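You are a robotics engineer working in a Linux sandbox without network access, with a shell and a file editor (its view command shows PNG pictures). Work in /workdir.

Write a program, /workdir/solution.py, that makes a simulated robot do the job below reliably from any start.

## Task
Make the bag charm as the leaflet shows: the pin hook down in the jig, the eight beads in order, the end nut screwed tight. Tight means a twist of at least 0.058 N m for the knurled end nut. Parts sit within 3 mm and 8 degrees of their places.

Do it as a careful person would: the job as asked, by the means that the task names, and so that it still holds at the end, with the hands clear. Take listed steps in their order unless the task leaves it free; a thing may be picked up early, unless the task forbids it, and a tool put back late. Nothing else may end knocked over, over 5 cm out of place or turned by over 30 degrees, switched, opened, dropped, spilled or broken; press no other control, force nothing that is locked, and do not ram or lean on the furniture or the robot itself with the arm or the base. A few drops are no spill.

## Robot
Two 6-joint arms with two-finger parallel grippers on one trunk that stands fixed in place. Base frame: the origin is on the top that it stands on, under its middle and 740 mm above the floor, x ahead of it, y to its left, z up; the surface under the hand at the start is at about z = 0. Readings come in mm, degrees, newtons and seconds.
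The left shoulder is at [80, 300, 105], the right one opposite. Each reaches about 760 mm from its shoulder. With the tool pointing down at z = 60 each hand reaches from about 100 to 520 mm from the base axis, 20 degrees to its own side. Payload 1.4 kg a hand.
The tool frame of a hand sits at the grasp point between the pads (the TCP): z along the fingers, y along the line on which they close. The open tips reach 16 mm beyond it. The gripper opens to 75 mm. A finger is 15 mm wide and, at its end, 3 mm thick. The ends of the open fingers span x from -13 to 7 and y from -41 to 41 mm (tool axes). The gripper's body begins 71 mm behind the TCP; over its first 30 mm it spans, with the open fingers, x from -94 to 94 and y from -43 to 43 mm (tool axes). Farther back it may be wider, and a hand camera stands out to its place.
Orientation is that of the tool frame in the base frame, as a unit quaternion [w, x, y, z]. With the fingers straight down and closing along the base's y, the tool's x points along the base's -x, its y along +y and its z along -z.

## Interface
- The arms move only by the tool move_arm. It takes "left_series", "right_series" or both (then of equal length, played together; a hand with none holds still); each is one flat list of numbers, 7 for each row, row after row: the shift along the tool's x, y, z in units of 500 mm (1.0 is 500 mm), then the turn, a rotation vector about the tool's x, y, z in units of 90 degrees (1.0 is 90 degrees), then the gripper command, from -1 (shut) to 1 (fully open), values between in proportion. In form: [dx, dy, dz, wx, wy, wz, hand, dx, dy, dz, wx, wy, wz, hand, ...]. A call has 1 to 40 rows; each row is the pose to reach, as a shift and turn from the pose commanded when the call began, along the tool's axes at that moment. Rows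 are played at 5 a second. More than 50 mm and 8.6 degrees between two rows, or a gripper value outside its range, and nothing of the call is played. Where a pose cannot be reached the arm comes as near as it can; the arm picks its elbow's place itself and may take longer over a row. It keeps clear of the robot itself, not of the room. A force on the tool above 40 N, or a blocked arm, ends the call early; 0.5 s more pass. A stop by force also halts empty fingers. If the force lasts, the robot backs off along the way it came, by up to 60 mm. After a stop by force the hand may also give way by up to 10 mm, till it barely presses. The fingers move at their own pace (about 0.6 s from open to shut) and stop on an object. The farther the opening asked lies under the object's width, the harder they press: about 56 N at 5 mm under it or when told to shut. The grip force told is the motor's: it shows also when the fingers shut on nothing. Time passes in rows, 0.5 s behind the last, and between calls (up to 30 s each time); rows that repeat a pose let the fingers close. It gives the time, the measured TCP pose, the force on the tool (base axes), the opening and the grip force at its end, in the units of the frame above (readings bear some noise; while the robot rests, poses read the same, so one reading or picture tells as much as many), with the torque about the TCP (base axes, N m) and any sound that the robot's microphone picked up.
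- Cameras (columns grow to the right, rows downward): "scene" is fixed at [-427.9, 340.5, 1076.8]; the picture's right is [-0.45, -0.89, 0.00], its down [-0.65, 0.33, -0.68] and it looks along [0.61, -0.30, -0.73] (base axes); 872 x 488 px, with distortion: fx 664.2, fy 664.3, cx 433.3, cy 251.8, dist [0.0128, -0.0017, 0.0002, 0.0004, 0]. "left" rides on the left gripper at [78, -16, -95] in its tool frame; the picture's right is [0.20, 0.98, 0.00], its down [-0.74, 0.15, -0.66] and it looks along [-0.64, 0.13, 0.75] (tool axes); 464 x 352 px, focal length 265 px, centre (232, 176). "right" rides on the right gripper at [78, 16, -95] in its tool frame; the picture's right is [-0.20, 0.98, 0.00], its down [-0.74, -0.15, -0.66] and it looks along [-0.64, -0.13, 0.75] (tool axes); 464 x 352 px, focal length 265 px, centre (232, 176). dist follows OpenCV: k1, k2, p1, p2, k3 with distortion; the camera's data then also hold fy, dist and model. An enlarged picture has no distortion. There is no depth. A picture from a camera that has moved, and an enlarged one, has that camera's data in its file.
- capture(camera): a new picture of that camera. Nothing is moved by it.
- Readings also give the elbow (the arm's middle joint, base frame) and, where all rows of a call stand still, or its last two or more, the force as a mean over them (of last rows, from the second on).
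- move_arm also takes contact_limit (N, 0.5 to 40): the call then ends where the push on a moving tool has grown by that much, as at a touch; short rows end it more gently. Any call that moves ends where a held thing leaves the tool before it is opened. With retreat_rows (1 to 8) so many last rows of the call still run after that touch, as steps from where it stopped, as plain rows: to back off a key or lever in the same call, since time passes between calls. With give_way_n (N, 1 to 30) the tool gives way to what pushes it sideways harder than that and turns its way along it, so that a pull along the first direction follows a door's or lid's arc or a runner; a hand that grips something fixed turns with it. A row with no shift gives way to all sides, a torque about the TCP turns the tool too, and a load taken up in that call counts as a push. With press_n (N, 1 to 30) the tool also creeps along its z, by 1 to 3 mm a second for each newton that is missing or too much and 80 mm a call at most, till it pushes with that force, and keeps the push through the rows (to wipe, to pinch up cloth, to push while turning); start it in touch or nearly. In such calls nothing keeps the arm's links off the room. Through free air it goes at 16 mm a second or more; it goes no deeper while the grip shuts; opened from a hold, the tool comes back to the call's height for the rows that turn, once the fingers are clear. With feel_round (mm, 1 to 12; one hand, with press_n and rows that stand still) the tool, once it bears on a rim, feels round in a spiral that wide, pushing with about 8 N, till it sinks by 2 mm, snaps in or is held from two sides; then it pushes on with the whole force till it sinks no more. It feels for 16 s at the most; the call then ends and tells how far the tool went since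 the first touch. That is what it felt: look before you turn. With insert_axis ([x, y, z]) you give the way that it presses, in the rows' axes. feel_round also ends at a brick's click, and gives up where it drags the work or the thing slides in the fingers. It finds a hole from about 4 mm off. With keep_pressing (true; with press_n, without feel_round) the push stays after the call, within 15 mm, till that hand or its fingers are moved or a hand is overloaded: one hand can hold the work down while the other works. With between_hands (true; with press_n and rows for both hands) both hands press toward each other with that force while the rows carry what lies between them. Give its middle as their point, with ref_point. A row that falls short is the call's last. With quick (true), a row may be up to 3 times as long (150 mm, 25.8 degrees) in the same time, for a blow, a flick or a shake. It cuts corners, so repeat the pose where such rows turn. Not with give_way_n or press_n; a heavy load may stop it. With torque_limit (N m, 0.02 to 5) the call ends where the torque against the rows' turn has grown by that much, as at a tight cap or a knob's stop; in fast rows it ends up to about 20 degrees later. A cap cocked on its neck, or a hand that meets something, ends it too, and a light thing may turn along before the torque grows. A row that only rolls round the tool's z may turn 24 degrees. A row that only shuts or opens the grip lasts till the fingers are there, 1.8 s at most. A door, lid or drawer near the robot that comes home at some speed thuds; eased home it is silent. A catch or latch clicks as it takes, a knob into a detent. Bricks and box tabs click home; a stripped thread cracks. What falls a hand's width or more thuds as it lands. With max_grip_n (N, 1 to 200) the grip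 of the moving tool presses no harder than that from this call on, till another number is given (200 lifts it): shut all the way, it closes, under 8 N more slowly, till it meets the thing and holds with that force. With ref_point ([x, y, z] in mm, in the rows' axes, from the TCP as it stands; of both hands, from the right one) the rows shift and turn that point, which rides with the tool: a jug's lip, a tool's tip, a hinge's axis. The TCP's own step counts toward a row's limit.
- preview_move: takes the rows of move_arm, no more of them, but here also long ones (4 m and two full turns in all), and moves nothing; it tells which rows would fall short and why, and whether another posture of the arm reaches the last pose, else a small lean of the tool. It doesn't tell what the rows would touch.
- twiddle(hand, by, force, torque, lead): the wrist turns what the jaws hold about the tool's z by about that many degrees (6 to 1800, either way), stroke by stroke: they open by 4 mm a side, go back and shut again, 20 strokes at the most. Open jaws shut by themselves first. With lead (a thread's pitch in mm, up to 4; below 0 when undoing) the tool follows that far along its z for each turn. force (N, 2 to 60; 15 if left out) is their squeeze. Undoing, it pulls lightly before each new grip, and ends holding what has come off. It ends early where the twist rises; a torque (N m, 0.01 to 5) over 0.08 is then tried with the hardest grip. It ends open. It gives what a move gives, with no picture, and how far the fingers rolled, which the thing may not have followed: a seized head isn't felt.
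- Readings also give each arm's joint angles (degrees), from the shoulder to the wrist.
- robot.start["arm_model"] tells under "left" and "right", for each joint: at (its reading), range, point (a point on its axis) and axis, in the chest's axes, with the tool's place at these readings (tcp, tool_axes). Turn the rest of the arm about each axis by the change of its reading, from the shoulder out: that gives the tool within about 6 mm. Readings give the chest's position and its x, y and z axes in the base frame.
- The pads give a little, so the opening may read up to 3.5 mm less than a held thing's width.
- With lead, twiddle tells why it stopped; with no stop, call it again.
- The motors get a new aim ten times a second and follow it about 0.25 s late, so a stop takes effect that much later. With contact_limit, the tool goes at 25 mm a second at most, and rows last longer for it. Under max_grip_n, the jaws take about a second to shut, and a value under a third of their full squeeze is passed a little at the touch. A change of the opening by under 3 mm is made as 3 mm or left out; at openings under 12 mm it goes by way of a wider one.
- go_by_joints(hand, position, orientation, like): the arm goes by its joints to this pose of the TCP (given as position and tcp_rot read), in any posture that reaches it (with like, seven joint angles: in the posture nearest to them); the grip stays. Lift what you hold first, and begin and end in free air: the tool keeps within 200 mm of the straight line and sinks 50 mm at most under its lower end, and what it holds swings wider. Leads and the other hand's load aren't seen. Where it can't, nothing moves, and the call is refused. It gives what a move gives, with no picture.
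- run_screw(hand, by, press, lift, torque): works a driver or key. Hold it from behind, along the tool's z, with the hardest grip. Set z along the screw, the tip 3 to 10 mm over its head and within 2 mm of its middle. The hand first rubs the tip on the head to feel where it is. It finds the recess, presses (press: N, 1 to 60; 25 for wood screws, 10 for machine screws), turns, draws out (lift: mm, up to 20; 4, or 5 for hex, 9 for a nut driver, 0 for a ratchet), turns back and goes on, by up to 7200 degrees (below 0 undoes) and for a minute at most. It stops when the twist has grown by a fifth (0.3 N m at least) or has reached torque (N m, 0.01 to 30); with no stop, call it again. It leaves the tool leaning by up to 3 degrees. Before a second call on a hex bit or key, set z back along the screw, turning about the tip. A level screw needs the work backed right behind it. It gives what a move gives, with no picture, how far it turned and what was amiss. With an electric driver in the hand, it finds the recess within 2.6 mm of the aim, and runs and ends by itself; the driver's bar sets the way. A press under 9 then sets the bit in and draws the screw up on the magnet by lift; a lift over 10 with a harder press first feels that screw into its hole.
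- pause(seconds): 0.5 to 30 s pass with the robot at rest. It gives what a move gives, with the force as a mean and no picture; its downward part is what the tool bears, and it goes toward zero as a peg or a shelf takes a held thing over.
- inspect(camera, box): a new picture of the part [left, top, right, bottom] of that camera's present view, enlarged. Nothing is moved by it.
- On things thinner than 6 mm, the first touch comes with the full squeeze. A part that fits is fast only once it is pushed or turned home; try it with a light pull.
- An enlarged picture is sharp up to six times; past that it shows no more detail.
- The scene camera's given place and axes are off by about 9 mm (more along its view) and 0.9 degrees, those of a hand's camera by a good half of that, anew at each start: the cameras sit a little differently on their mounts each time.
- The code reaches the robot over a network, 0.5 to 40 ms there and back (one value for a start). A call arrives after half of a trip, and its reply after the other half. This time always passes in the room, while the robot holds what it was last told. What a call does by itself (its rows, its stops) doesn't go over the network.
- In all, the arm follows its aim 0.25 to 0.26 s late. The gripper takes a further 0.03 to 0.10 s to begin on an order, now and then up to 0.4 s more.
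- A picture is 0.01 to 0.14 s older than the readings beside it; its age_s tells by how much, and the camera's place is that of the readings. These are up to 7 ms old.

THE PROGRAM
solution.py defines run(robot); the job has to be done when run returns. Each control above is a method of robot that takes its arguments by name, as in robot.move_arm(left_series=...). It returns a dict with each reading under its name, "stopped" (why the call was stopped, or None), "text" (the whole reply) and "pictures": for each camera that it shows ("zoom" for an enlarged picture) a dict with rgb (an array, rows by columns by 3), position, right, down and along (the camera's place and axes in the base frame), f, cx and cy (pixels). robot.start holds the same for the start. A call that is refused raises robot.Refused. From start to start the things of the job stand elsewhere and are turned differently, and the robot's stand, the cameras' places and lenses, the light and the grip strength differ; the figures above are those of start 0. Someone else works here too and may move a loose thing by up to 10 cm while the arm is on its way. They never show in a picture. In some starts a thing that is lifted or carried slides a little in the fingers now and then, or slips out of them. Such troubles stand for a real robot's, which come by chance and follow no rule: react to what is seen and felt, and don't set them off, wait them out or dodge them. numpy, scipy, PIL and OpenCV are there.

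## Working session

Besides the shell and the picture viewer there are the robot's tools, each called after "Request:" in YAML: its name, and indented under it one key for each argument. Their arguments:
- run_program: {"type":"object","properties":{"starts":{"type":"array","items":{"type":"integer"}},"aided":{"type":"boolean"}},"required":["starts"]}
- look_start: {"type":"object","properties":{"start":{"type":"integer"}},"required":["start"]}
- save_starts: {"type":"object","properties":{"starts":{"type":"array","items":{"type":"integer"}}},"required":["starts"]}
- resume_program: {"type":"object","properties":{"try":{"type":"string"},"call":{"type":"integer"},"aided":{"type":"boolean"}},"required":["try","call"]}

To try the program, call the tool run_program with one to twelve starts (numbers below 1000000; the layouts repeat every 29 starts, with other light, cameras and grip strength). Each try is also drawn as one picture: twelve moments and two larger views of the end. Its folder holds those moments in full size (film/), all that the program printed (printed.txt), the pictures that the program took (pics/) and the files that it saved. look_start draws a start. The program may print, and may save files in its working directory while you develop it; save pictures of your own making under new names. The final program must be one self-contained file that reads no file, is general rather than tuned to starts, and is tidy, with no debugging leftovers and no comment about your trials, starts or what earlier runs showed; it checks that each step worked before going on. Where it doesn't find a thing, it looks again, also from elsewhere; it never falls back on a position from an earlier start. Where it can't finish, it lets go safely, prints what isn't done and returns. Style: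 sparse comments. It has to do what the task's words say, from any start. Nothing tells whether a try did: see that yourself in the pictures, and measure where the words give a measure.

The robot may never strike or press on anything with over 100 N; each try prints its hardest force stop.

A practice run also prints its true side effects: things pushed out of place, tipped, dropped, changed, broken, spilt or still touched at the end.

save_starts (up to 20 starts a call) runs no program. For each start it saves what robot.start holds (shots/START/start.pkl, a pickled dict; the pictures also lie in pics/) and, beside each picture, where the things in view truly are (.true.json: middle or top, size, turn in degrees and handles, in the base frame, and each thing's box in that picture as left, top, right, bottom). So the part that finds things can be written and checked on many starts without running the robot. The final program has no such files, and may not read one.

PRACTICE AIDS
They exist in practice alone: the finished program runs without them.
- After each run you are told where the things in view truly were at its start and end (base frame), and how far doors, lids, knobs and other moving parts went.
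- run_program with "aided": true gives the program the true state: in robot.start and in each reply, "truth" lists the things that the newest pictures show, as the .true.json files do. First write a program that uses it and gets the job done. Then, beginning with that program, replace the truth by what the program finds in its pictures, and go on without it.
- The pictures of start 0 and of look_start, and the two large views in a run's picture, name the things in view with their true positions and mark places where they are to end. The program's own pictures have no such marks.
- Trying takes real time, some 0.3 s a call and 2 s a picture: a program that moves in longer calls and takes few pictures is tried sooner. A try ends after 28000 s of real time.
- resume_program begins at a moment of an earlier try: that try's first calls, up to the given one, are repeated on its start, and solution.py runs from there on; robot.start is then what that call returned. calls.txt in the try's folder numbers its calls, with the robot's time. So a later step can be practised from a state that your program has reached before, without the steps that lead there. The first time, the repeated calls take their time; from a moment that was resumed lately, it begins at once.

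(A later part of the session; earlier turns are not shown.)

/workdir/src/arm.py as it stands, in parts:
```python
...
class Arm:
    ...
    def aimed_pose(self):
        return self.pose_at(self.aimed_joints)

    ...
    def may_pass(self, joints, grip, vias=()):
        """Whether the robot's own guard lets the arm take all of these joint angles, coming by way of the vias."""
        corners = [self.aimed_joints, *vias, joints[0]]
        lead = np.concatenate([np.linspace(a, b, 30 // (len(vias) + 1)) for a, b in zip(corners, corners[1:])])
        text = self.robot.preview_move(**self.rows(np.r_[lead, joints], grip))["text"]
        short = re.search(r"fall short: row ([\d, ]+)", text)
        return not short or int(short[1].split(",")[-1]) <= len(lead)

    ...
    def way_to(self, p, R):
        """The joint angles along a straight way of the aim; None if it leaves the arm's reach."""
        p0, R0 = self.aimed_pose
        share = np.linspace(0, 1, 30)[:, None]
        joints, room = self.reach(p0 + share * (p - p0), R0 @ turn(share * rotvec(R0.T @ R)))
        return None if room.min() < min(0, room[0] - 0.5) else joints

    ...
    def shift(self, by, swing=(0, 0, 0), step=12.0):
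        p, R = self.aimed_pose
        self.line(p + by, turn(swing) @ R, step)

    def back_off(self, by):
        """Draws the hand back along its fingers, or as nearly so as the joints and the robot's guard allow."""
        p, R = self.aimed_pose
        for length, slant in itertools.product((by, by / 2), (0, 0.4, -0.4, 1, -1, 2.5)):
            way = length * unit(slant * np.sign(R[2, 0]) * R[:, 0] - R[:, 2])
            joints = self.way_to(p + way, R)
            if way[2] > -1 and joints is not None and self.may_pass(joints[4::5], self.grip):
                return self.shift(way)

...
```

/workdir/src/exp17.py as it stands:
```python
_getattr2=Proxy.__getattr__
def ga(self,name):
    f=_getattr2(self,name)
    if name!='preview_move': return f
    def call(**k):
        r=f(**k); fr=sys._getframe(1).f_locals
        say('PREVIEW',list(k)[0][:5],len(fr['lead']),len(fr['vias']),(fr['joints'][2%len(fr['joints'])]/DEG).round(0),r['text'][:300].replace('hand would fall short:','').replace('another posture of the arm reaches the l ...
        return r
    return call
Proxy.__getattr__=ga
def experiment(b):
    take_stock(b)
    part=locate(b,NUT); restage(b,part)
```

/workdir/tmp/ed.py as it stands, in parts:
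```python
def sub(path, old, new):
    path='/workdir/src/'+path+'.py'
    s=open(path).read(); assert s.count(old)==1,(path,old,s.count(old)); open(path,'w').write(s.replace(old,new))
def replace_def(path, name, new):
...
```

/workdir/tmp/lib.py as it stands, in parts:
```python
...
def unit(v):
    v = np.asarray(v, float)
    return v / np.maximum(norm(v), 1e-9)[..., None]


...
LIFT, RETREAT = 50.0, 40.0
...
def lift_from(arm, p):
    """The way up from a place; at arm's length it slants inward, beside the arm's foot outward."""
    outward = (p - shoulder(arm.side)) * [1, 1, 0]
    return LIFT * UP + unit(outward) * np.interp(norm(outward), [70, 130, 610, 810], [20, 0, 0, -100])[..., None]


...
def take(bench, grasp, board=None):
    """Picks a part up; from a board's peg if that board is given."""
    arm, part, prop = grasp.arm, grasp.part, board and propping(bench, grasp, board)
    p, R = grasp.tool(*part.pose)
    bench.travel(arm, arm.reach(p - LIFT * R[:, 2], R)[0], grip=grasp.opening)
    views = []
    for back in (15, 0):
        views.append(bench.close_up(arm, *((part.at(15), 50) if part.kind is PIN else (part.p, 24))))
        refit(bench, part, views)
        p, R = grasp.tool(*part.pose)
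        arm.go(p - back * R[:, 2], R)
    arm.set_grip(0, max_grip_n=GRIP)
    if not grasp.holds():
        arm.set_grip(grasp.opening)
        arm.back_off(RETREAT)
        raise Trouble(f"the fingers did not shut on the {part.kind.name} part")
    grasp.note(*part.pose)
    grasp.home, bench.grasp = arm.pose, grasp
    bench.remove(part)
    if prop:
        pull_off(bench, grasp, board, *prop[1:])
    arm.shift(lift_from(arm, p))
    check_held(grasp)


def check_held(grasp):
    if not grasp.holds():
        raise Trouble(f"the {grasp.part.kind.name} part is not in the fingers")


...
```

```bash
cd /workdir; export OMP_NUM_THREADS=1 OPENBLAS_NUM_THREADS=1; PYTHONPATH=tmp python - <<'E'
from ed import *
replace_def('arm','back_off','''    def may_shift(self, by):
        p, R = self.aimed_pose
        joints = self.way_to(p + by, R)
        return joints is not None and self.may_pass(joints[2::3], self.grip)

    def back_off(self, by):
        """Draws the hand back along its fingers, or as nearly so as the joints and the robot's guard allow."""
        R = self.aimed_pose[1]
        for length, slant in itertools.product((by, by / 2), (0, 0.4, -0.4, 1, -1, 2.5)):
            way = length * unit(slant * np.sign(R[2, 0]) * R[:, 0] - R[:, 2])
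            if way[2] > -1 and self.may_shift(way):
                return self.shift(way)
''')
sub('job','''    arm.shift(lift_from(arm, p))
    check_held(grasp)
''','''    if arm.may_shift(lift_from(arm, p)):
        arm.shift(lift_from(arm, p))
    else:
        arm.back_off(LIFT)
    check_held(grasp)
''')
E
sed -n 150,170p src/arm.py; cat tmp/ed.py; python tmp/resume.py 040_182 take_stock0 src/full.py src/exp17.py; cat src/full.py src/dev.py
```

```text
    def line(self, p, R, step=12.0):
        joints = self.way_to(p, R)
        if joints is None:
            raise Trouble("a pose is out of reach")
        self.play(self.pace(joints, step))

    def shift(self, by, swing=(0, 0, 0), step=12.0):
        p, R = self.aimed_pose
        self.line(p + by, turn(swing) @ R, step)

    def may_shift(self, by):
        p, R = self.aimed_pose
        joints = self.way_to(p + by, R)
        return joints is not None and self.may_pass(joints[2::3], self.grip)

    def back_off(self, by):
        """Draws the hand back along its fingers, or as nearly so as the joints and the robot's guard allow."""
        R = self.aimed_pose[1]
        for length, slant in itertools.product((by, by / 2), (0, 0.4, -0.4, 1, -1, 2.5)):
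            way = length * unit(slant * np.sign(R[2, 0]) * R[:, 0] - R[:, 2])
            if way[2] > -1 and self.may_shift(way):
def sub(path, old, new):
    path='/workdir/src/'+path+'.py'
    s=open(path).read(); assert s.count(old)==1,(path,old,s.count(old)); open(path,'w').write(s.replace(old,new))
def replace_def(path, name, new):
    import re
    path='/workdir/src/'+path+'.py'; s=open(path).read()
    m=re.search(r'^( *)(def|class) %s\b.*?\n(?=\n*(\1|)\S|\Z)'%name, s, re.S|re.M); ind=m.group(1)
    lines=s[m.start():].split('\n'); n=1
    while n<len(lines) and (not lines[n].strip() or lines[n].startswith(ind+' ')): n+=1
    while not lines[n-1].strip(): n-=1
    open(path,'w').write(s[:m.start()]+new.strip('\n')+'\n'+'\n'.join(lines[n:]))
040_start182 call 158
trace_calls('hunt','find_part','find_pin','examine','examine_pin','plan','take','carry','put_down','measure','align','refit','confirm','lower','beside_pin','spot_held',
            'permitted','stance','straighten','nudge','square_up','grip_nut','handy_way','restage','nut_gap','sound_out','sweep','let_go','recover','crown_grasp','Bench.park')
_go=Arm.go
def logged_go(self,p,R=None,**k):
    r=_go(self,p,R,**k); say('      go',self.side,p.round(1),'err',(self.pose[0]-p).round(1),'F',self.reading[self.side+'_force'],'open',self.opening); return r
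Arm.go=logged_go
def say_truth(b):
    if not TRUTH or b.jig is None: return
    b.robot.capture(camera='scene')
    say('TRUTH',' | '.join('%s %s y%.0f t%.0f'%(t['name'].split()[0],np.array(t['centre'],int),t['yaw'],t['tilt']) for t in sorted(TRUTH,key=lambda t:t['centre'][2]) if norm((t['centre']-b.jig[0])[:2])<25 and t['name'].split()[0] in('charm','purple','knurled')))
def stepped(fn):
    def step(b,*a):
        say('STEP',fn.__name__,*map(brief,a))
        try: fn(b,*a)
        except Trouble as e: say('MISHAP',fn.__name__,e); raise
        except Exception as e: say('MISHAP BUG',traceback.format_exc()[-1200:]); raise
        finally: dump(b)
        if fn.__name__=='take_stock': say('jig',b.jig[0],bearing(b.jig[1][:,0])/DEG,'rest',b.rest and b.rest[0],' '.join(map(brief,b.parts)))
        say_truth(b); checkpoint(b,'%s%d'%(fn.__name__,len(b.charm())))
    return step
for n in ('take_stock','stand_pin','thread','start_nut','screw','recover'): globals()[n]=stepped(globals()[n])
_set_grip=Arm.set_grip
def logged_grip(self,o,**k):
    tw=lambda: self.reading[self.side+'_torque'][2]
    before=tw(); r=_set_grip(self,o,**k)
    if sys._getframe(1).f_code.co_name=='screw': say('      TWIST %.2f -> %.2f'%(before,tw()),' '.join('%s%.0f'%(t['name'][0],t['yaw']) for t in TRUTH if t['name'].split()[0] in('charm','purple','knurled')))
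    if o==0: say('      shut',self.side,k.get('max_grip_n'),'->',self.opening)
    return r
Arm.set_grip=logged_grip
def run(robot):
    b=dev_bench(robot)
    try: finish(b)
    except Exception as e: say(traceback.format_exc()); print('FAILED',e)
    import resource; say('END rss',resource.getrusage(0).ru_maxrss/1e3,'cpu',time.process_time())
    dump(b)
_twist=Arm.twist
def logged_twist(self,n):
    t=_twist(self,n); say('      MEAN %.2f (%d)'%(t,n)); return t
Arm.twist=logged_twist
_finish=finish
def finish(b):
    _finish(b); say_truth(b)
class OutOfTime(BaseException): pass
_getattr=Proxy.__getattr__
def capped(self,name):
    if time.time()-T0>globals().get('CAP',2700): say('MISHAP OUT OF TIME'); raise OutOfTime()
    return _getattr(self,name)
Proxy.__getattr__=capped
def run(robot):
    b=dev_bench(robot)
    try: globals().get('experiment',finish)(b)
    except (Exception,OutOfTime) as e: say(traceback.format_exc()[-1500:]); print('FAILED',e)
    import resource; say('END rss',resource.getrusage(0).ru_maxrss/1e3,'cpu',time.process_time())
    dump(b)


# ---- development helpers
import pickle, time, traceback, base64, zlib, sys, os
np.set_printoptions(precision=2, suppress=True, linewidth=200)
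LOG = []
OUT = open('out.txt', 'w', buffering=1)
T0 = time.time()
CALLS = [0]
def say(*a): print('%4.0f c%d' % (time.time() - T0, CALLS[0]), *a, file=OUT)
def caller(skip=('make_view', 'logged_view', 'zoom', 'close_up', 'capture', '<listcomp>', '<genexpr>', 'caller')):
    f = sys._getframe(1)
    while f.f_code.co_name in skip: f = f.f_back
    return f.f_code.co_name
_make_view = Bench.make_view
def logged_view(self, camera, picture):
    v = _make_view(self, camera, picture); tag = caller()
    v.entry = dict(tag=tag, side=v.camera.side, png=cv2.imencode('.jpg' if tag == 'gather_views' else '.png', v.rgb)[1], f=v.f, centre=v.centre, joints=v.joints, table=v.table, call=CALLS[0],
                   hands=[(a.side, q, o) for a, q, o in v.hands], marks={}, n=len(LOG))
    LOG.append(v.entry); return v
Bench.make_view = logged_view
def mark(views, shape, fit):
    for v in views:
        if hasattr(v, 'entry'):
            uv = seen_edges(v, shape, fit.pose)[1]; old = v.entry['marks'].get(id(shape))
            if old is None or len(views) > 1 or fit.evidence >= old[2]: v.entry['marks'][id(shape)] = (uv.astype(np.float32), fit.score, fit.evidence if len(views) == 1 else 1e9)
_fit = Fit.__init__
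def logged_fit(self, views, shape, *a, **k):
    _fit(self, views, shape, *a, **k); mark(views, shape, self)
Fit.__init__ = logged_fit
def state(b):
    return dict(errors=[c.errors for c in b.cameras], leaflet=b.leaflet, doubt=b.leaflet_doubt, boards=b.boards, jig=b.jig, rest=b.rest, more=dict(clutter=b.clutter, tight=b.tight), tables=b.tables,
                parts=[(p.kind.name, p.p, p.R) for p in b.parts], flags=[{k: v for k, v in vars(p).items() if k not in ('kind', 'p', 'R')} for p in b.parts],
                pin=None if b.pin is None else b.pin.pose, pinflags=None if b.pin is None else {k: v for k, v in vars(b.pin).items() if k not in ('kind', 'p', 'R')},
                arms={s: (a.aim, a.grip, a.reading and {k: v for k, v in a.reading.items() if k not in ('pictures', 'truth')}) for s, a in b.arms.items()}, call=CALLS[0])
POINTS = []
def checkpoint(b, name): POINTS.append((name, pickle.loads(pickle.dumps(state(b))))); say('checkpoint', name)
def dump(b, **k):
    pickle.dump(dict(log=LOG, start={k: v for k, v in b.robot.start.items() if k != 'truth'}, state=state(b), points=POINTS, **k), open('log.pkl', 'wb'))
TRUTH = []
class Proxy:
    def __init__(self, robot, start=None):
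        self.real, self.start, self.Refused = robot, start or robot.start, robot.Refused
    def __getattr__(self, name):
        def call(**k):
            CALLS[0] += 1
            r = getattr(self.real, name)(**k)
            if r.get('truth'): TRUTH[:] = r['truth']
            odd = [l for l in r.get('text', '').split('\n') if l.strip() and not l.startswith(('time', 'left_', 'right_', 'chest', 'left joints', 'right joints'))]
            if odd and name not in ('inspect', 'capture', 'preview_move'):
                say('   TEXT', name, ' | '.join(odd)[:500])
                if 'left_position' in r and ('reach' in r['text'] or 'leant' in r['text']): say('     AT', [(s, r[s + '_position'], r[s + '_tcp_rot']) for s in SIDE])
            return r
        return call
def brief(x):
    if isinstance(x, Part): return '%s@%s z%s' % (x.kind.name if x.kind else 'pin', x.p.round(1), x.R[:, 2].round(2))
    if isinstance(x, Kind): return x.name
    if isinstance(x, Arm): return x.side
    if isinstance(x, Fit): return 'fit(%s z%s s%.2f e%.0f sh%.2f)' % (x.p.round(1), x.R[:, 2].round(2), x.score, x.evidence, x.shown)
    if isinstance(x, View): return 'v%d' % x.entry['n'] if hasattr(x, 'entry') else 'view'
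    if isinstance(x, np.ndarray): return str(x.round(2)) if x.size < 8 else 'arr'
    if isinstance(x, (str, bool, int, type(None))): return str(x)
    if isinstance(x, float): return '%.2f' % x
    if isinstance(x, (list, tuple)): return '(' + ','.join(map(brief, x[:4])) + ')' if len(x) < 5 else '[%d]' % len(x)
    if type(x).__name__ == 'Grasp': return 'grasp(%s hp%s axis%s open%.0f)' % (x.arm.side, x.p.round(1), x.R[:, 2].round(2), x.opening)
    return ''
DEPTH = [0]
def trace_calls(*names):
    def wrap_(fn):
        def traced(*a, **k):
            DEPTH[0] += 1; pad = ' ' * DEPTH[0]; head = fn.__name__ + '(' + ' '.join(filter(None, map(brief, a))) + ')'
            try: r = fn(*a, **k); say(pad + head, '->', brief(r)); return r
            except Trouble as e: say(pad + head, 'TROUBLE', e); raise
            except Exception as e: say(pad + head, 'TROUBLE BUG', traceback.format_exc()[-900:]); raise
            finally: DEPTH[0] -= 1
        return traced
    for n in names:
        if '.' in n: c, m = n.split('.'); setattr(globals()[c], m, wrap_(getattr(globals()[c], m)))
        else: globals()[n] = wrap_(globals()[n])
STRAYS = []
_play = Arm.play
def logged_play(self, joints, *a, **k):
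    why = _play(self, joints, *a, **k); p, R = self.read_pose()
    off, ang = norm(p - self.aim[0]), norm(rotvec(R.T @ self.aim[1])) / DEG
    if (off > 8 or ang > 2.5) and STRAYS.append(0) is None and len(STRAYS) < 12: say('   STRAYED %s %.1f mm %.1f deg rows %d' % (self.side, off, ang, len(joints)), self.joints / DEG, self.aimed_joints / DEG)
    return why
Arm.play = logged_play
def restore(b, S):
    for c, e in zip(b.cameras, S['errors']): c.errors = e
    b.leaflet, b.leaflet_doubt, b.boards, b.jig, b.rest, b.tables = [S[k] for k in ('leaflet', 'doubt', 'boards', 'jig', 'rest', 'tables')]
    b.parts = [Part(KINDS[k], (p, R)) for k, p, R in S['parts']]
    for p, f in zip(b.parts, S['flags']): vars(p).update(f)
    b.pin = None if S['pin'] is None else Pin(S['pin'])
    if b.pin: vars(b.pin).update(S['pinflags'])
    for s, a in b.arms.items(): a.aim, a.grip, a.reading = S['arms'][s]
    vars(b).update(S.get('more', {}))
def dev_bench(robot):
    if 'RESUME' not in globals(): return Bench(Proxy(robot))
    D = pickle.loads(zlib.decompress(base64.b64decode(RESUME)))
    for p in D['start']['pictures'].values(): p['rgb'] = np.zeros(p['rgb'], np.uint8)
    b = Bench(Proxy(robot, D['start'])); restore(b, D['state']); CALLS[0] = D['state']['call']
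    for a in b.arms.values():
        a.reading = robot.start if 'left_position' in robot.start else a.reading
        if a.strayed(6): a.aim = a.read_pose()
    return b
```

Request:
resume_program:
  try: "040_start182"
  call: 158
  aided: true

```text
start 182: the program ran to its end; ended at 308 s after 188 calls; force stops 0; side effects: none; picture: runs/042_start182/film.png
truly, at the start (base frame, mm): charm pin middle [328.0, -303.0, 22.0], turned 0.0 degrees; gold disc bead middle [304.0, -134.0, 5.0], turned 22.0 degrees; teal barrel bead middle [251.0, -154.0, 10.0], turned -70.0 degrees; white round bead middle [389.0, 20.0, 9.0], turned -146.0 degrees; large orange bead middle [91.0, -158.0, 12.0], turned 115.0 degrees; white round bead middle [101.0, -88.0, 9.0], turned -111.0 degrees; purple cube bead middle [90.0, -44.0, 9.0], turned 175.0 degrees; teal barrel bead middle [107.0, 33.0, 10.0], turned -175.0 degrees; gold disc bead middle [366.0, -118.0, 5.0], turned 90.0 degrees; knurled end nut middle [22.0, -197.0, 8.0], turned 11.0 degrees; pin rest middle [329.0, -306.0, 13.0], turned -90.0 degrees; leaflet middle [550.0, -214.0, 133.0], turned -94.0 degrees; pink round bead middle [235.0, -290.0, 19.0], turned -90.0 degrees; bead board middle [205.0, -290.0, 8.0], turned -90.0 degrees; sealed bead jar middle [630.0, 290.0, 40.0], turned -81.0 degrees; green cube bead middle [235.0, 145.0, 19.0], turned -90.0 degrees
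truly, at the end (base frame, mm): charm pin middle [328.0, -303.0, 22.0], turned 0.0 degrees; white round bead middle [389.0, 20.0, 9.0], turned -146.0 degrees; large orange bead middle [91.0, -158.0, 12.0], turned 115.0 degrees; white round bead middle [101.0, -88.0, 9.0], turned -111.0 degrees; purple cube bead middle [90.0, -44.0, 9.0], turned 175.0 degrees; teal barrel bead middle [107.0, 33.0, 10.0], turned -175.0 degrees; knurled end nut middle [356.0, -467.0, 8.0], turned -53.0 degrees; pin rest middle [329.0, -306.0, 13.0], turned -90.0 degrees; pink round bead middle [235.0, -290.0, 19.0], turned -90.0 degrees; bead board middle [205.0, -290.0, 8.0], turned -90.0 degrees; leaflet middle [550.0, -214.0, 133.0], turned -94.0 degrees; green cube bead middle [235.0, 145.0, 19.0], turned -90.0 degrees; bead board middle [205.0, 90.0, 8.0], turned -90.0 degrees
```

```bash
cd /workdir; ./build.sh solution.py src/dev.py src/full.py
```

```text
(no output)
```

Request:
run_program:
  starts: [203,206,213,216,217,221]
  aided: true

```text
start 203: the program ran to its end; ended at 1223 s after 915 calls; force stops 0; side effects: none; picture: runs/043_start203/film.png
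truly, at the start (base frame, mm): charm pin middle [513.0, -126.0, 22.0], turned 42.0 degrees; gold disc bead middle [297.0, 64.0, 5.0], turned 33.0 degrees; teal barrel bead middle [367.0, -44.0, 10.0], turned 24.0 degrees; white round bead middle [341.0, 99.0, 9.0], turned -124.0 degrees; large orange bead middle [261.0, 36.0, 12.0], turned 29.0 degrees; white round bead middle [153.0, -82.0, 9.0], turned 107.0 degrees; purple cube bead middle [248.0, 176.0, 9.0], turned -154.0 degrees; teal barrel bead middle [287.0, -13.0, 10.0], turned 165.0 degrees; gold disc bead middle [379.0, -306.0, 5.0], turned 104.0 degrees; bead board middle [385.0, -166.0, 8.0], turned -45.0 degrees; pink round bead middle [407.0, -145.0, 19.0], turned -45.0 degrees; leaflet middle [399.0, 274.0, 133.0], turned -52.0 degrees; pin rest middle [516.0, -128.0, 13.0], turned -48.0 degrees; green cube bead middle [99.0, 163.0, 19.0], turned -45.0 degrees; bead board middle [117.0, 103.0, 8.0], turned -45.0 degrees; black barrel bead middle [95.0, 81.0, 20.0], turned -45.0 degrees
truly, at the end (base frame, mm): charm pin middle [233.0, -50.0, 93.0], turned 133.0 degrees; gold disc bead middle [233.0, -50.0, 42.0], turned -15.0 degrees; teal barrel bead middle [233.0, -50.0, 152.0], turned -34.0 degrees; white round bead middle [233.0, -50.0, 75.0], turned 172.0 degrees; large orange bead middle [233.0, -50.0, 95.0], turned -29.0 degrees; white round bead middle [233.0, -50.0, 116.0], turned 142.0 degrees; purple cube bead middle [233.0, -50.0, 133.0], turned 132.0 degrees; teal barrel bead middle [233.0, -50.0, 56.0], turned 101.0 degrees; gold disc bead middle [233.0, -50.0, 166.0], turned -139.0 degrees; knurled end nut middle [234.0, -50.0, 178.0], turned 125.0 degrees; sealed bead jar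 middle [276.0, 544.0, 40.0], turned -36.0 degrees; sealed bead jar middle [226.0, 622.0, 40.0], turned -45.0 degrees; leaflet middle [399.0, 274.0, 133.0], turned -52.0 degrees; green cube bead middle [99.0, 163.0, 19.0], turned -45.0 degrees; bead board middle [117.0, 103.0, 8.0], turned -45.0 degrees; black barrel bead middle [95.0, 81.0, 20.0], turned -45.0 degrees
The charm is made.

start 206: the program ran to its end; ended at 1126 s after 827 calls; force stops 0; side effects: none; picture: runs/043_start206/film.png
truly, at the start (base frame, mm): charm pin middle [407.0, -92.0, 22.0], turned 0.0 degrees; gold disc bead middle [171.0, 127.0, 5.0], turned -6.0 degrees; teal barrel bead middle [300.0, -158.0, 10.0], turned 82.0 degrees; large orange bead middle [165.0, -11.0, 12.0], turned -17.0 degrees; purple cube bead middle [349.0, 214.0, 9.0], turned 98.0 degrees; teal barrel bead middle [416.0, 350.0, 10.0], turned 17.0 degrees; gold disc bead middle [295.0, 86.0, 6.0], turned -107.0 degrees; knurled end nut middle [190.0, -144.0, 8.0], turned 164.0 degrees; green cube bead middle [335.0, 395.0, 19.0], turned -90.0 degrees; bead board middle [305.0, 340.0, 8.0], turned -90.0 degrees; black barrel bead middle [275.0, 340.0, 20.0], turned -90.0 degrees; pin rest middle [408.0, -95.0, 13.0], turned -90.0 degrees; leaflet middle [653.0, 258.0, 133.0], turned -105.0 degrees; pink round bead middle [335.0, -40.0, 19.0], turned -90.0 degrees; bead board middle [305.0, -40.0, 8.0], turned -90.0 degrees; cord spool middle [720.0, -410.0, 20.0], turned -90.0 degrees
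truly, at the end (base frame, mm): gold disc bead middle [280.0, 150.0, 41.0], turned -44.0 degrees; teal barrel bead middle [280.0, 151.0, 152.0], turned 112.0 degrees; white round bead middle [280.0, 150.0, 116.0], turned 9.0 degrees; large orange bead middle [280.0, 150.0, 95.0], turned 70.0 degrees; white round bead middle [280.0, 150.0, 75.0], turned -110.0 degrees; purple cube bead middle [280.0, 150.0, 133.0], turned 178.0 degrees; teal barrel bead middle [280.0, 150.0, 56.0], turned 19.0 degrees; gold disc bead middle [280.0, 151.0, 166.0], turned -87.0 degrees; knurled end nut middle [280.0, 150.0, 178.0], turned 135.0 degrees; black barrel bead middle [275.0, 340.0, 20.0], turned -90.0 degrees; green cube bead middle [335.0, 395.0, 19.0], turned -90.0 degrees; bead board middle [305.0, 340.0, 8.0], turned -90.0 degrees
The charm is made.

start 213: the program ran to its end; ended at 990 s after 790 calls; force stops 0; side effects: none; picture: runs/043_start213/film.png
truly, at the start (base frame, mm): charm pin middle [470.0, -172.0, 22.0], turned 3.0 degrees; gold disc bead middle [278.0, 391.0, 5.0], turned -173.0 degrees; teal barrel bead middle [344.0, 86.0, 10.0], turned 19.0 degrees; white round bead middle [424.0, 271.0, 9.0], turned 164.0 degrees; large orange bead middle [385.0, -26.0, 12.0], turned -145.0 degrees; white round bead middle [472.0, 91.0, 9.0], turned -99.0 degrees; purple cube bead middle [369.0, 22.0, 9.0], turned 125.0 degrees; teal barrel bead middle [147.0, 330.0, 10.0], turned 22.0 degrees; gold disc bead middle [291.0, -97.0, 15.0], turned 177.0 degrees; knurled end nut middle [393.0, 112.0, 8.0], turned 31.0 degrees; green cube bead middle [335.0, 295.0, 19.0], turned -90.0 degrees; bead board middle [305.0, 240.0,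 8.0], turned -90.0 degrees; black barrel bead middle [275.0, 240.0, 20.0], turned -90.0 degrees; pin rest middle [470.0, -175.0, 13.0], turned -87.0 degrees; pink round bead middle [320.0, -152.0, 19.0], turned -71.0 degrees; bead board middle [292.0, -162.0, 8.0], turned -71.0 degrees
truly, at the end (base frame, mm): charm pin middle [280.0, 50.0, 93.0], turned 91.0 degrees; gold disc bead middle [280.0, 50.0, 166.0], turned 83.0 degrees; teal barrel bead middle [280.0, 50.0, 56.0], turned 34.0 degrees; white round bead middle [280.0, 50.0, 116.0], turned 110.0 degrees; large orange bead middle [280.0, 50.0, 95.0], turned -100.0 degrees; white round bead middle [280.0, 50.0, 75.0], turned -87.0 degrees; purple cube bead middle [280.0, 50.0, 133.0], turned 177.0 degrees; teal barrel bead middle [280.0, 50.0, 152.0], turned 65.0 degrees; gold disc bead middle [280.0, 51.0, 41.0], turned 124.0 degrees; knurled end nut middle [280.0, 50.0, 178.0], turned -57.0 degrees; green cube bead middle [335.0, 295.0, 19.0], turned -90.0 degrees; black barrel bead middle [275.0, 240.0, 20.0], turned -90.0 degrees; bead board middle [305.0, 240.0, 8.0], turned -90.0 degrees; bead board middle [291.0, -162.0, 8.0], turned -71.0 degrees
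The charm is made.

start 216: the program ran to its end; ended at 1328 s after 1028 calls; force stops 0; side effects: none; picture: runs/043_start216/film.png
truly, at the start (base frame, mm): charm pin middle [465.0, 9.0, 22.0], turned 5.0 degrees; gold disc bead middle [478.0, 143.0, 5.0], turned -100.0 degrees; teal barrel bead middle [330.0, 160.0, 10.0], turned 97.0 degrees; white round bead middle [206.0, 208.0, 9.0], turned 165.0 degrees; large orange bead middle [219.0, 158.0, 12.0], turned 167.0 degrees; white round bead middle [357.0, 121.0, 9.0], turned -15.0 degrees; purple cube bead middle [231.0, 89.0, 9.0], turned -164.0 degrees; teal barrel bead middle [438.0, 222.0, 10.0], turned -89.0 degrees; gold disc bead middle [207.0, -176.0, 5.0], turned -139.0 degrees; knurled end nut middle [155.0, -69.0, 8.0], turned -62.0 degrees; green cube bead middle [335.0, 395.0, 19.0], turned -90.0 degrees; bead board middle [305.0, 340.0, 8.0], turned -90.0 degrees; black barrel bead middle [275.0, 340.0, 20.0], turned -90.0 degrees; pink round bead middle [335.0, -40.0, 19.0], turned -90.0 degrees; bead board middle [305.0, -40.0, 8.0], turned -90.0 degrees; pin rest middle [466.0, 6.0, 13.0], turned -85.0 degrees
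truly, at the end (base frame, mm): charm pin middle [280.0, 150.0, 93.0], turned 88.0 degrees; gold disc bead middle [280.0, 151.0, 41.0], turned -45.0 degrees; teal barrel bead middle [280.0, 150.0, 152.0], turned -123.0 degrees; white round bead middle [280.0, 150.0, 116.0], turned -153.0 degrees; large orange bead middle [280.0, 150.0, 95.0], turned 116.0 degrees; white round bead middle [280.0, 150.0, 75.0], turned 26.0 degrees; purple cube bead middle [280.0, 151.0, 133.0], turned 176.0 degrees; teal barrel bead middle [280.0, 151.0, 56.0], turned 180.0 degrees; gold disc bead middle [280.0, 150.0, 166.0], turned -61.0 degrees; knurled end nut middle [280.0, 150.0, 178.0], turned -7.0 degrees; black barrel bead middle [275.0, 340.0, 20.0], turned -90.0 degrees; green cube bead middle [335.0, 395.0, 19.0], turned -90.0 degrees; bead board middle [305.0, 340.0, 8.0], turned -90.0 degrees
The charm is made.

start 217: the program ran to its end; ended at 1123 s after 885 calls; force stops 0; side effects: none; picture: runs/043_start217/film.png
truly, at the start (base frame, mm): charm pin middle [375.0, -192.0, 22.0], turned -3.0 degrees; gold disc bead middle [330.0, 65.0, 5.0], turned 76.0 degrees; teal barrel bead middle [380.0, 197.0, 10.0], turned -138.0 degrees; white round bead middle [77.0, -133.0, 9.0], turned -169.0 degrees; large orange bead middle [469.0, -163.0, 12.0], turned 77.0 degrees; white round bead middle [405.0, -37.0, 9.0], turned 127.0 degrees; purple cube bead middle [401.0, 101.0, 9.0], turned -2.0 degrees; gold disc bead middle [295.0, 9.0, 5.0], turned 141.0 degrees; knurled end nut middle [348.0, 10.0, 8.0], turned 114.0 degrees; pin rest middle [375.0, -195.0, 13.0], turned -93.0 degrees; green cube bead middle [285.0, 245.0, 19.0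], turned -90.0 degrees; bead board middle [255.0, -190.0, 8.0], turned -90.0 degrees; bead board middle [255.0, 190.0, 8.0], turned -90.0 degrees; black barrel bead middle [225.0, 190.0, 20.0], turned -90.0 degrees; leaflet middle [577.0, 113.0, 133.0], turned -88.0 degrees; sealed bead jar middle [680.0, 390.0, 40.0], turned -81.0 degrees
truly, at the end (base frame, mm): charm pin middle [230.0, 0.0, 93.0], turned 88.0 degrees; gold disc bead middle [230.0, 0.0, 42.0], turned 35.0 degrees; teal barrel bead middle [230.0, 0.0, 56.0], turned -177.0 degrees; white round bead middle [230.0, 0.0, 116.0], turned -87.0 degrees; large orange bead middle [230.0, 0.0, 95.0], turned 116.0 degrees; white round bead middle [230.0, 0.0, 75.0], turned 115.0 degrees; purple cube bead middle [229.0, 0.0, 133.0], turned 0.0 degrees; teal barrel bead middle [229.0, 0.0, 152.0], turned -13.0 degrees; gold disc bead middle [229.0, 0.0, 166.0], turned 89.0 degrees; knurled end nut middle [230.0, 0.0, 178.0], turned 170.0 degrees; green cube bead middle [285.0, 245.0, 19.0], turned -90.0 degrees; black barrel bead middle [225.0, 190.0, 20.0], turned -90.0 degrees; bead board middle [255.0, 190.0, 8.0], turned -90.0 degrees; bead board middle [255.0, -190.0, 8.0], turned -90.0 degrees; pink round bead middle [285.0, -190.0, 19.0], turned -90.0 degrees; pin rest middle [375.0, -195.0, 13.0], turned -93.0 degrees
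The charm is made.

start 221: the program ran to its end; ended at 1090 s after 859 calls; force stops 0; side effects: none; picture: runs/043_start221/film.png
truly, at the start (base frame, mm): charm pin middle [412.0, -211.0, 22.0], turned 32.0 degrees; gold disc bead middle [214.0, 59.0, 5.0], turned -151.0 degrees; teal barrel bead middle [425.0, -6.0, 10.0], turned -129.0 degrees; white round bead middle [437.0, 69.0, 9.0], turned -103.0 degrees; large orange bead middle [167.0, -99.0, 22.0], turned 151.0 degrees; white round bead middle [236.0, -41.0, 9.0], turned -96.0 degrees; purple cube bead middle [377.0, 98.0, 9.0], turned 157.0 degrees; teal barrel bead middle [338.0, 113.0, 10.0], turned 109.0 degrees; gold disc bead middle [214.0, 121.0, 5.0], turned -105.0 degrees; knurled end nut middle [368.0, 21.0, 8.0], turned 14.0 degrees; green cube bead middle [335.0, 295.0, 19.0], turned -90.0 degrees; pin rest middle [414.0, -214.0, 13.0], turned -58.0 degrees; bead board middle [305.0, 240.0, 8.0], turned -90.0 degrees; black barrel bead middle [275.0, 240.0, 20.0], turned -90.0 degrees; pink round bead middle [219.0, -174.0, 19.0], turned -92.0 degrees; bead board middle [189.0, -172.0, 8.0], turned -92.0 degrees
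truly, at the end (base frame, mm): teal barrel bead middle [280.0, 51.0, 56.0], turned -115.0 degrees; white round bead middle [280.0, 50.0, 75.0], turned -122.0 degrees; large orange bead middle [280.0, 50.0, 95.0], turned 171.0 degrees; white round bead middle [280.0, 50.0, 116.0], turned -151.0 degrees; purple cube bead middle [279.0, 50.0, 133.0], turned -180.0 degrees; teal barrel bead middle [280.0, 50.0, 152.0], turned 166.0 degrees; gold disc bead middle [280.0, 50.0, 166.0], turned -51.0 degrees; knurled end nut middle [280.0, 50.0, 178.0], turned 46.0 degrees; green cube bead middle [335.0, 295.0, 19.0], turned -90.0 degrees; black barrel bead middle [275.0, 240.0, 20.0], turned -90.0 degrees; bead board middle [305.0, 240.0, 8.0], turned -90.0 degrees; pink round bead middle [219.0, -174.0, 19.0], turned -92.0 degrees; bead board middle [189.0, -172.0, 8.0], turned -92.0 degrees
The charm is made.
```

```bash
cd /workdir; for s in 203 206 213 216 217 221; do echo == $s; grep -E "MISHAP|TROUBLE|STRAYED|TEXT|END" runs/043_start$s/out.txt | cut -c1-220 | head -12; grep TRUTH runs/043_start$s/out.txt | tail -1; grep -E "MEAN" runs/043_start$s/out.txt | awk '{printf "%s ", $4}'; echo; done
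```

```text
== 203
1752 c915 END rss 475.204 cpu 201.236164807
1752 c915 TRUTH charm [233 -50  93] y133 t0 | purple [233 -50 133] y132 t0 | knurled [234 -50 178] y125 t0
0.03 0.07 0.06 0.07 0.07 0.05 0.03 0.07 0.06 0.08 0.04 0.05 0.05 0.02 0.02 0.02 0.05 0.01 0.05 0.09 0.07 0.16 0.14 0.12 0.15 0.13 0.14 0.12 
== 206
1592 c827 END rss 417.228 cpu 171.034642518
1592 c827 TRUTH charm [280 150  93] y88 t0 | purple [280 150 133] y178 t0 | knurled [280 150 178] y135 t0
0.02 0.07 0.05 0.06 0.07 0.04 0.07 0.04 0.08 0.04 0.03 0.06 0.04 0.03 0.04 0.03 0.03 0.03 0.02 0.06 0.15 0.11 0.14 0.12 0.21 0.21 
== 213
1378 c790 END rss 432.088 cpu 119.494388351
1378 c790 TRUTH charm [280  50  93] y91 t0 | purple [280  50 133] y177 t0 | knurled [280  50 178] y-57 t0
0.03 0.11 0.05 0.06 0.06 0.11 0.02 0.06 0.03 0.04 0.04 0.09 0.06 0.04 0.02 0.05 0.03 0.02 0.02 0.08 0.23 0.24 0.21 0.21 
== 216
1808 c1028 END rss 544.824 cpu 169.370565942
1808 c1028 TRUTH charm [280 150  93] y88 t0 | purple [280 151 133] y176 t0 | knurled [280 150 178] y-7 t0
0.03 0.02 0.04 0.05 0.07 0.06 0.05 0.07 0.04 0.05 0.07 0.06 0.04 0.01 0.05 0.02 0.02 0.02 0.03 0.08 0.13 0.16 0.16 0.15 0.16 0.19 0.17 0.15 0.18 0.20 0.19 0.19 0.20 0.19 0.20 
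== 217
1545 c885 END rss 446.064 cpu 115.548683546
1545 c885 TRUTH charm [230   0  93] y88 t0 | purple [229   0 133] y0 t0 | knurled [230   0 178] y170 t0
0.07 0.02 0.08 0.03 0.03 0.04 0.05 0.08 0.03 0.09 0.00 0.07 0.08 0.08 0.04 0.05 0.02 0.05 0.03 0.11 0.14 0.13 0.17 0.12 0.15 0.09 0.14 0.13 0.12 
== 221
1489 c859 END rss 424.704 cpu 131.088995663
1489 c859 TRUTH charm [280  50  93] y92 t0 | purple [279  50 133] y-180 t0 | knurled [280  50 178] y46 t0
0.07 0.04 0.08 0.08 0.06 0.03 0.07 0.08 0.09 0.05 0.09 0.07 0.05 0.05 0.02 0.01 0.03 0.05 0.05 0.20 0.18 0.12 0.15 0.15 0.11 0.11 0.16 0.13 0.15 
```

Request:
run_program:
  starts: [223,224,225,226,207,211]
  aided: true

```text
start 223: the program ran to its end; ended at 1011 s after 785 calls; force stops 0; side effects: none; picture: runs/044_start223/film.png
truly, at the start (base frame, mm): charm pin middle [422.0, -45.0, 22.0], turned 3.0 degrees; gold disc bead middle [199.0, 348.0, 5.0], turned -78.0 degrees; teal barrel bead middle [117.0, -126.0, 10.0], turned 147.0 degrees; white round bead middle [347.0, 140.0, 9.0], turned 144.0 degrees; large orange bead middle [249.0, -28.0, 22.0], turned -16.0 degrees; white round bead middle [212.0, 181.0, 9.0], turned -126.0 degrees; purple cube bead middle [161.0, 90.0, 9.0], turned 75.0 degrees; teal barrel bead middle [296.0, 286.0, 20.0], turned 55.0 degrees; gold disc bead middle [323.0, -153.0, 5.0], turned -18.0 degrees; knurled end nut middle [440.0, 148.0, 8.0], turned -12.0 degrees; green cube bead middle [367.0, 379.0, 19.0], turned -101.0 degrees; bead board middle [326.0, 331.0, 8.0], turned -101.0 degrees; black barrel bead middle [297.0, 337.0, 20.0], turned -101.0 degrees; leaflet middle [586.0, 243.0, 133.0], turned -95.0 degrees; pin rest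 middle [422.0, -48.0, 13.0], turned -87.0 degrees; pink round bead middle [335.0, -40.0, 19.0], turned -90.0 degrees
truly, at the end (base frame, mm): charm pin middle [280.0, 150.0, 93.0], turned 88.0 degrees; gold disc bead middle [280.0, 150.0, 166.0], turned 136.0 degrees; teal barrel bead middle [280.0, 150.0, 56.0], turned -109.0 degrees; white round bead middle [280.0, 149.0, 75.0], turned -147.0 degrees; large orange bead middle [280.0, 150.0, 95.0], turned 32.0 degrees; white round bead middle [280.0, 150.0, 116.0], turned 173.0 degrees; purple cube bead middle [279.0, 150.0, 133.0], turned 87.0 degrees; teal barrel bead middle [280.0, 150.0, 152.0], turned 56.0 degrees; gold disc bead middle [279.0, 150.0, 42.0], turned -38.0 degrees; knurled end nut middle [280.0, 150.0, 178.0], turned 43.0 degrees; black barrel bead middle [311.0, 324.0, 18.0], turned -175.0 degrees; green cube bead middle [365.0, 378.0, 19.0], turned -101.0 degrees; bead board middle [325.0, 329.0, 8.0], turned -101.0 degrees
The charm is made.

start 224: the program ran to its end; ended at 967 s after 793 calls; force stops 0; side effects: none; picture: runs/044_start224/film.png
truly, at the start (base frame, mm): charm pin middle [429.0, -136.0, 22.0], turned -5.0 degrees; gold disc bead middle [206.0, 13.0, 5.0], turned -15.0 degrees; teal barrel bead middle [387.0, 194.0, 10.0], turned -86.0 degrees; white round bead middle [350.0, -3.0, 9.0], turned 34.0 degrees; large orange bead middle [192.0, -192.0, 22.0], turned 80.0 degrees; white round bead middle [366.0, -198.0, 9.0], turned -116.0 degrees; purple cube bead middle [209.0, 189.0, 19.0], turned -25.0 degrees; teal barrel bead middle [450.0, 297.0, 10.0], turned -73.0 degrees; gold disc bead middle [408.0, 38.0, 5.0], turned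 -32.0 degrees; knurled end nut middle [220.0, 78.0, 8.0], turned 25.0 degrees; green cube bead middle [229.0, 312.0, 19.0], turned -78.0 degrees; pin rest middle [429.0, -140.0, 13.0], turned -95.0 degrees; bead board middle [211.0, 252.0, 8.0], turned -78.0 degrees; pink round bead middle [250.0, -163.0, 19.0], turned -110.0 degrees; black barrel bead middle [182.0, 246.0, 20.0], turned -78.0 degrees; bead board middle [222.0, -153.0, 8.0], turned -110.0 degrees
truly, at the end (base frame, mm): charm pin middle [280.0, 50.0, 93.0], turned 88.0 degrees; gold disc bead middle [280.0, 51.0, 166.0], turned 34.0 degrees; teal barrel bead middle [280.0, 51.0, 56.0], turned -51.0 degrees; white round bead middle [280.0, 51.0, 116.0], turned 99.0 degrees; large orange bead middle [281.0, 50.0, 95.0], turned 147.0 degrees; white round bead middle [280.0, 50.0, 75.0], turned -13.0 degrees; purple cube bead middle [280.0, 51.0, 133.0], turned -3.0 degrees; teal barrel bead middle [280.0, 51.0, 152.0], turned -52.0 degrees; gold disc bead middle [280.0, 50.0, 41.0], turned -120.0 degrees; knurled end nut middle [280.0, 50.0, 178.0], turned -70.0 degrees; green cube bead middle [229.0, 312.0, 19.0], turned -78.0 degrees; black barrel bead middle [182.0, 246.0, 20.0], turned -78.0 degrees; bead board middle [211.0, 252.0, 8.0], turned -78.0 degrees; bead board middle [222.0, -153.0, 8.0], turned -110.0 degrees
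The charm is made.

start 225: the program ran to its end; ended at 1131 s after 927 calls; force stops 0; side effects: none; picture: runs/044_start225/film.png
truly, at the start (base frame, mm): charm pin middle [409.0, -168.0, 22.0], turned 2.0 degrees; gold disc bead middle [209.0, 169.0, 5.0], turned 107.0 degrees; teal barrel bead middle [433.0, 138.0, 10.0], turned 148.0 degrees; white round bead middle [440.0, 204.0, 9.0], turned 97.0 degrees; large orange bead middle [497.0, -174.0, 12.0], turned -157.0 degrees; white round bead middle [158.0, 43.0, 9.0], turned 121.0 degrees; purple cube bead middle [324.0, 143.0, 9.0], turned -112.0 degrees; teal barrel bead middle [364.0, 247.0, 20.0], turned -154.0 degrees; gold disc bead middle [359.0, 61.0, 5.0], turned -134.0 degrees; knurled end nut middle [413.0, -2.0, 8.0], turned -45.0 degrees; green cube bead middle [342.0, 320.0, 19.0], turned -92.0 degrees; bead board middle [310.0, 266.0, 8.0], turned -92.0 degrees; pin rest middle [409.0, -171.0, 13.0], turned -88.0 degrees; pink round bead middle [335.0, -140.0, 19.0], turned -90.0 degrees; bead board middle [305.0, -140.0, 8.0], turned -90.0 degrees; leaflet middle [633.0, 90.0, 133.0], turned -84.0 degrees
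truly, at the end (base frame, mm): gold disc bead middle [280.0, 51.0, 166.0], turned 61.0 degrees; teal barrel bead middle [281.0, 50.0, 56.0], turned 174.0 degrees; white round bead middle [280.0, 50.0, 75.0], turned 82.0 degrees; large orange bead middle [280.0, 51.0, 95.0], turned -55.0 degrees; white round bead middle [281.0, 50.0, 116.0], turned 143.0 degrees; purple cube bead middle [280.0, 50.0, 133.0], turned 179.0 degrees; teal barrel bead middle [280.0, 51.0, 152.0], turned -144.0 degrees; gold disc bead middle [280.0, 51.0, 41.0], turned -147.0 degrees; knurled end nut middle [280.0, 50.0, 178.0], turned -72.0 degrees; black barrel bead middle [280.0, 267.0, 20.0], turned -92.0 degrees; green cube bead middle [342.0, 320.0, 19.0], turned -92.0 degrees; bead board middle [310.0, 266.0, 8.0], turned -92.0 degrees; bead board middle [305.0, -140.0, 8.0], turned -90.0 degrees; pink round bead middle [335.0, -140.0, 19.0], turned -90.0 degrees; pin rest middle [409.0, -171.0, 13.0], turned -88.0 degrees
The charm is made.

start 226: the program ran to its end; ended at 947 s after 776 calls; force stops 0; side effects: none; picture: runs/044_start226/film.png
truly, at the start (base frame, mm): charm pin middle [456.0, -214.0, 22.0], turned 10.0 degrees; gold disc bead middle [349.0, -55.0, 5.0], turned -120.0 degrees; teal barrel bead middle [224.0, -120.0, 10.0], turned 88.0 degrees; white round bead middle [320.0, 314.0, 9.0], turned -133.0 degrees; large orange bead middle [385.0, 33.0, 12.0], turned 132.0 degrees; white round bead middle [183.0, -101.0, 9.0], turned 77.0 degrees; purple cube bead middle [431.0, 221.0, 9.0], turned 174.0 degrees; teal barrel bead middle [367.0, -100.0, 10.0], turned 79.0 degrees; gold disc bead middle [434.0, -62.0, 5.0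], turned 55.0 degrees; knurled end nut middle [391.0, -232.0, 8.0], turned -149.0 degrees; green cube bead middle [370.0, 222.0, 19.0], turned -113.0 degrees; pink round bead middle [335.0, -240.0, 19.0], turned -90.0 degrees; pin rest middle [457.0, -217.0, 13.0], turned -80.0 degrees; bead board middle [305.0, -240.0, 8.0], turned -90.0 degrees; black barrel bead middle [293.0, 194.0, 20.0], turned -113.0 degrees; bead board middle [321.0, 183.0, 8.0], turned -113.0 degrees
truly, at the end (base frame, mm): charm pin middle [280.0, -50.0, 93.0], turned 89.0 degrees; gold disc bead middle [279.0, -50.0, 166.0], turned 167.0 degrees; teal barrel bead middle [279.0, -50.0, 152.0], turned 10.0 degrees; white round bead middle [280.0, -50.0, 116.0], turned -133.0 degrees; large orange bead middle [280.0, -50.0, 95.0], turned 154.0 degrees; purple cube bead middle [279.0, -49.0, 133.0], turned 86.0 degrees; teal barrel bead middle [280.0, -50.0, 56.0], turned 15.0 degrees; gold disc bead middle [280.0, -50.0, 41.0], turned 135.0 degrees; knurled end nut middle [280.0, -50.0, 178.0], turned -94.0 degrees; bead board middle [305.0, -240.0, 8.0], turned -90.0 degrees; pink round bead middle [335.0, -240.0, 19.0], turned -90.0 degrees; black barrel bead middle [293.0, 194.0, 20.0], turned -113.0 degrees; green cube bead middle [370.0, 222.0, 19.0], turned -113.0 degrees; bead board middle [321.0, 183.0, 8.0], turned -113.0 degrees; pin rest middle [457.0, -217.0, 13.0], turned -80.0 degrees
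The charm is made.

start 207: the program ran to its end; ended at 1208 s after 894 calls; force stops 0; side effects: none; picture: runs/044_start207/film.png
truly, at the start (base frame, mm): charm pin middle [428.0, -34.0, 22.0], turned -2.0 degrees; gold disc bead middle [241.0, 207.0, 5.0], turned -151.0 degrees; teal barrel bead middle [405.0, 166.0, 10.0], turned 170.0 degrees; white round bead middle [203.0, 403.0, 9.0], turned 9.0 degrees; large orange bead middle [134.0, -11.0, 12.0], turned 4.0 degrees; white round bead middle [373.0, 95.0, 9.0], turned 38.0 degrees; purple cube bead middle [172.0, 104.0, 9.0], turned 148.0 degrees; teal barrel bead middle [304.0, 300.0, 20.0], turned -38.0 degrees; knurled end nut middle [251.0, 47.0, 8.0], turned 66.0 degrees; bead board middle [345.0, 335.0, 8.0], turned -88.0 degrees; black barrel bead middle [315.0, 334.0, 20.0], turned -88.0 degrees; green cube bead middle [373.0, 391.0, 19.0], turned -88.0 degrees; leaflet middle [614.0, 163.0, 133.0], turned -91.0 degrees; pink round bead middle [345.0, -79.0, 19.0], turned -82.0 degrees; bead board middle [316.0, -83.0, 8.0], turned -82.0 degrees; pin rest middle [428.0, -37.0, 13.0], turned -92.0 degrees
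truly, at the end (base frame, mm): charm pin middle [280.0, 150.0, 93.0], turned -92.0 degrees; gold disc bead middle [280.0, 150.0, 42.0], turned -88.0 degrees; teal barrel bead middle [280.0, 151.0, 56.0], turned -145.0 degrees; white round bead middle [281.0, 150.0, 116.0], turned -11.0 degrees; large orange bead middle [280.0, 150.0, 95.0], turned 110.0 degrees; white round bead middle [280.0, 150.0, 75.0], turned 123.0 degrees; purple cube bead middle [280.0, 150.0, 133.0], turned -90.0 degrees; teal barrel bead middle [281.0, 150.0, 152.0], turned -137.0 degrees; gold disc bead middle [281.0, 150.0, 166.0], turned -118.0 degrees; knurled end nut middle [280.0, 150.0, 178.0], turned 136.0 degrees; black barrel bead middle [315.0, 334.0, 20.0], turned -88.0 degrees; green cube bead middle [373.0, 391.0, 19.0], turned -88.0 degrees; bead board middle [345.0, 335.0, 8.0], turned -88.0 degrees
The charm is made.

start 211: the program ran to its end; ended at 1521 s after 1006 calls; force stops 0; side effects: none; picture: runs/044_start211/film.png
truly, at the start (base frame, mm): charm pin middle [328.0, -303.0, 22.0], turned 0.0 degrees; gold disc bead middle [304.0, -134.0, 5.0], turned 22.0 degrees; teal barrel bead middle [251.0, -154.0, 10.0], turned -70.0 degrees; white round bead middle [389.0, 20.0, 9.0], turned -146.0 degrees; large orange bead middle [91.0, -158.0, 12.0], turned 115.0 degrees; white round bead middle [101.0, -88.0, 9.0], turned -111.0 degrees; purple cube bead middle [90.0, -44.0, 9.0], turned 175.0 degrees; teal barrel bead middle [107.0, 33.0, 10.0], turned -175.0 degrees; gold disc bead middle [366.0, -118.0, 5.0], turned 90.0 degrees; knurled end nut middle [22.0, -197.0, 8.0], turned 11.0 degrees; pin rest middle [329.0, -306.0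, 13.0], turned -90.0 degrees; leaflet middle [550.0, -214.0, 133.0], turned -94.0 degrees; pink round bead middle [235.0, -290.0, 19.0], turned -90.0 degrees; bead board middle [205.0, -290.0, 8.0], turned -90.0 degrees; sealed bead jar middle [630.0, 290.0, 40.0], turned -81.0 degrees; green cube bead middle [235.0, 145.0, 19.0], turned -90.0 degrees
truly, at the end (base frame, mm): charm pin middle [180.0, -100.0, 93.0], turned 89.0 degrees; gold disc bead middle [180.0, -100.0, 41.0], turned 19.0 degrees; teal barrel bead middle [180.0, -101.0, 152.0], turned -95.0 degrees; white round bead middle [180.0, -100.0, 75.0], turned -129.0 degrees; large orange bead middle [180.0, -100.0, 95.0], turned 113.0 degrees; white round bead middle [180.0, -100.0, 116.0], turned -170.0 degrees; purple cube bead middle [180.0, -101.0, 133.0], turned 87.0 degrees; teal barrel bead middle [179.0, -99.0, 56.0], turned 90.0 degrees; gold disc bead middle [180.0, -100.0, 166.0], turned 102.0 degrees; knurled end nut middle [180.0, -100.0, 178.0], turned 44.0 degrees; pink round bead middle [235.0, -290.0, 19.0], turned -90.0 degrees; bead board middle [205.0, -290.0, 8.0], turned -90.0 degrees; pin rest middle [328.0, -306.0, 13.0], turned -90.0 degrees; bead board middle [205.0, 90.0, 8.0], turned -90.0 degrees
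The charm is made.
```

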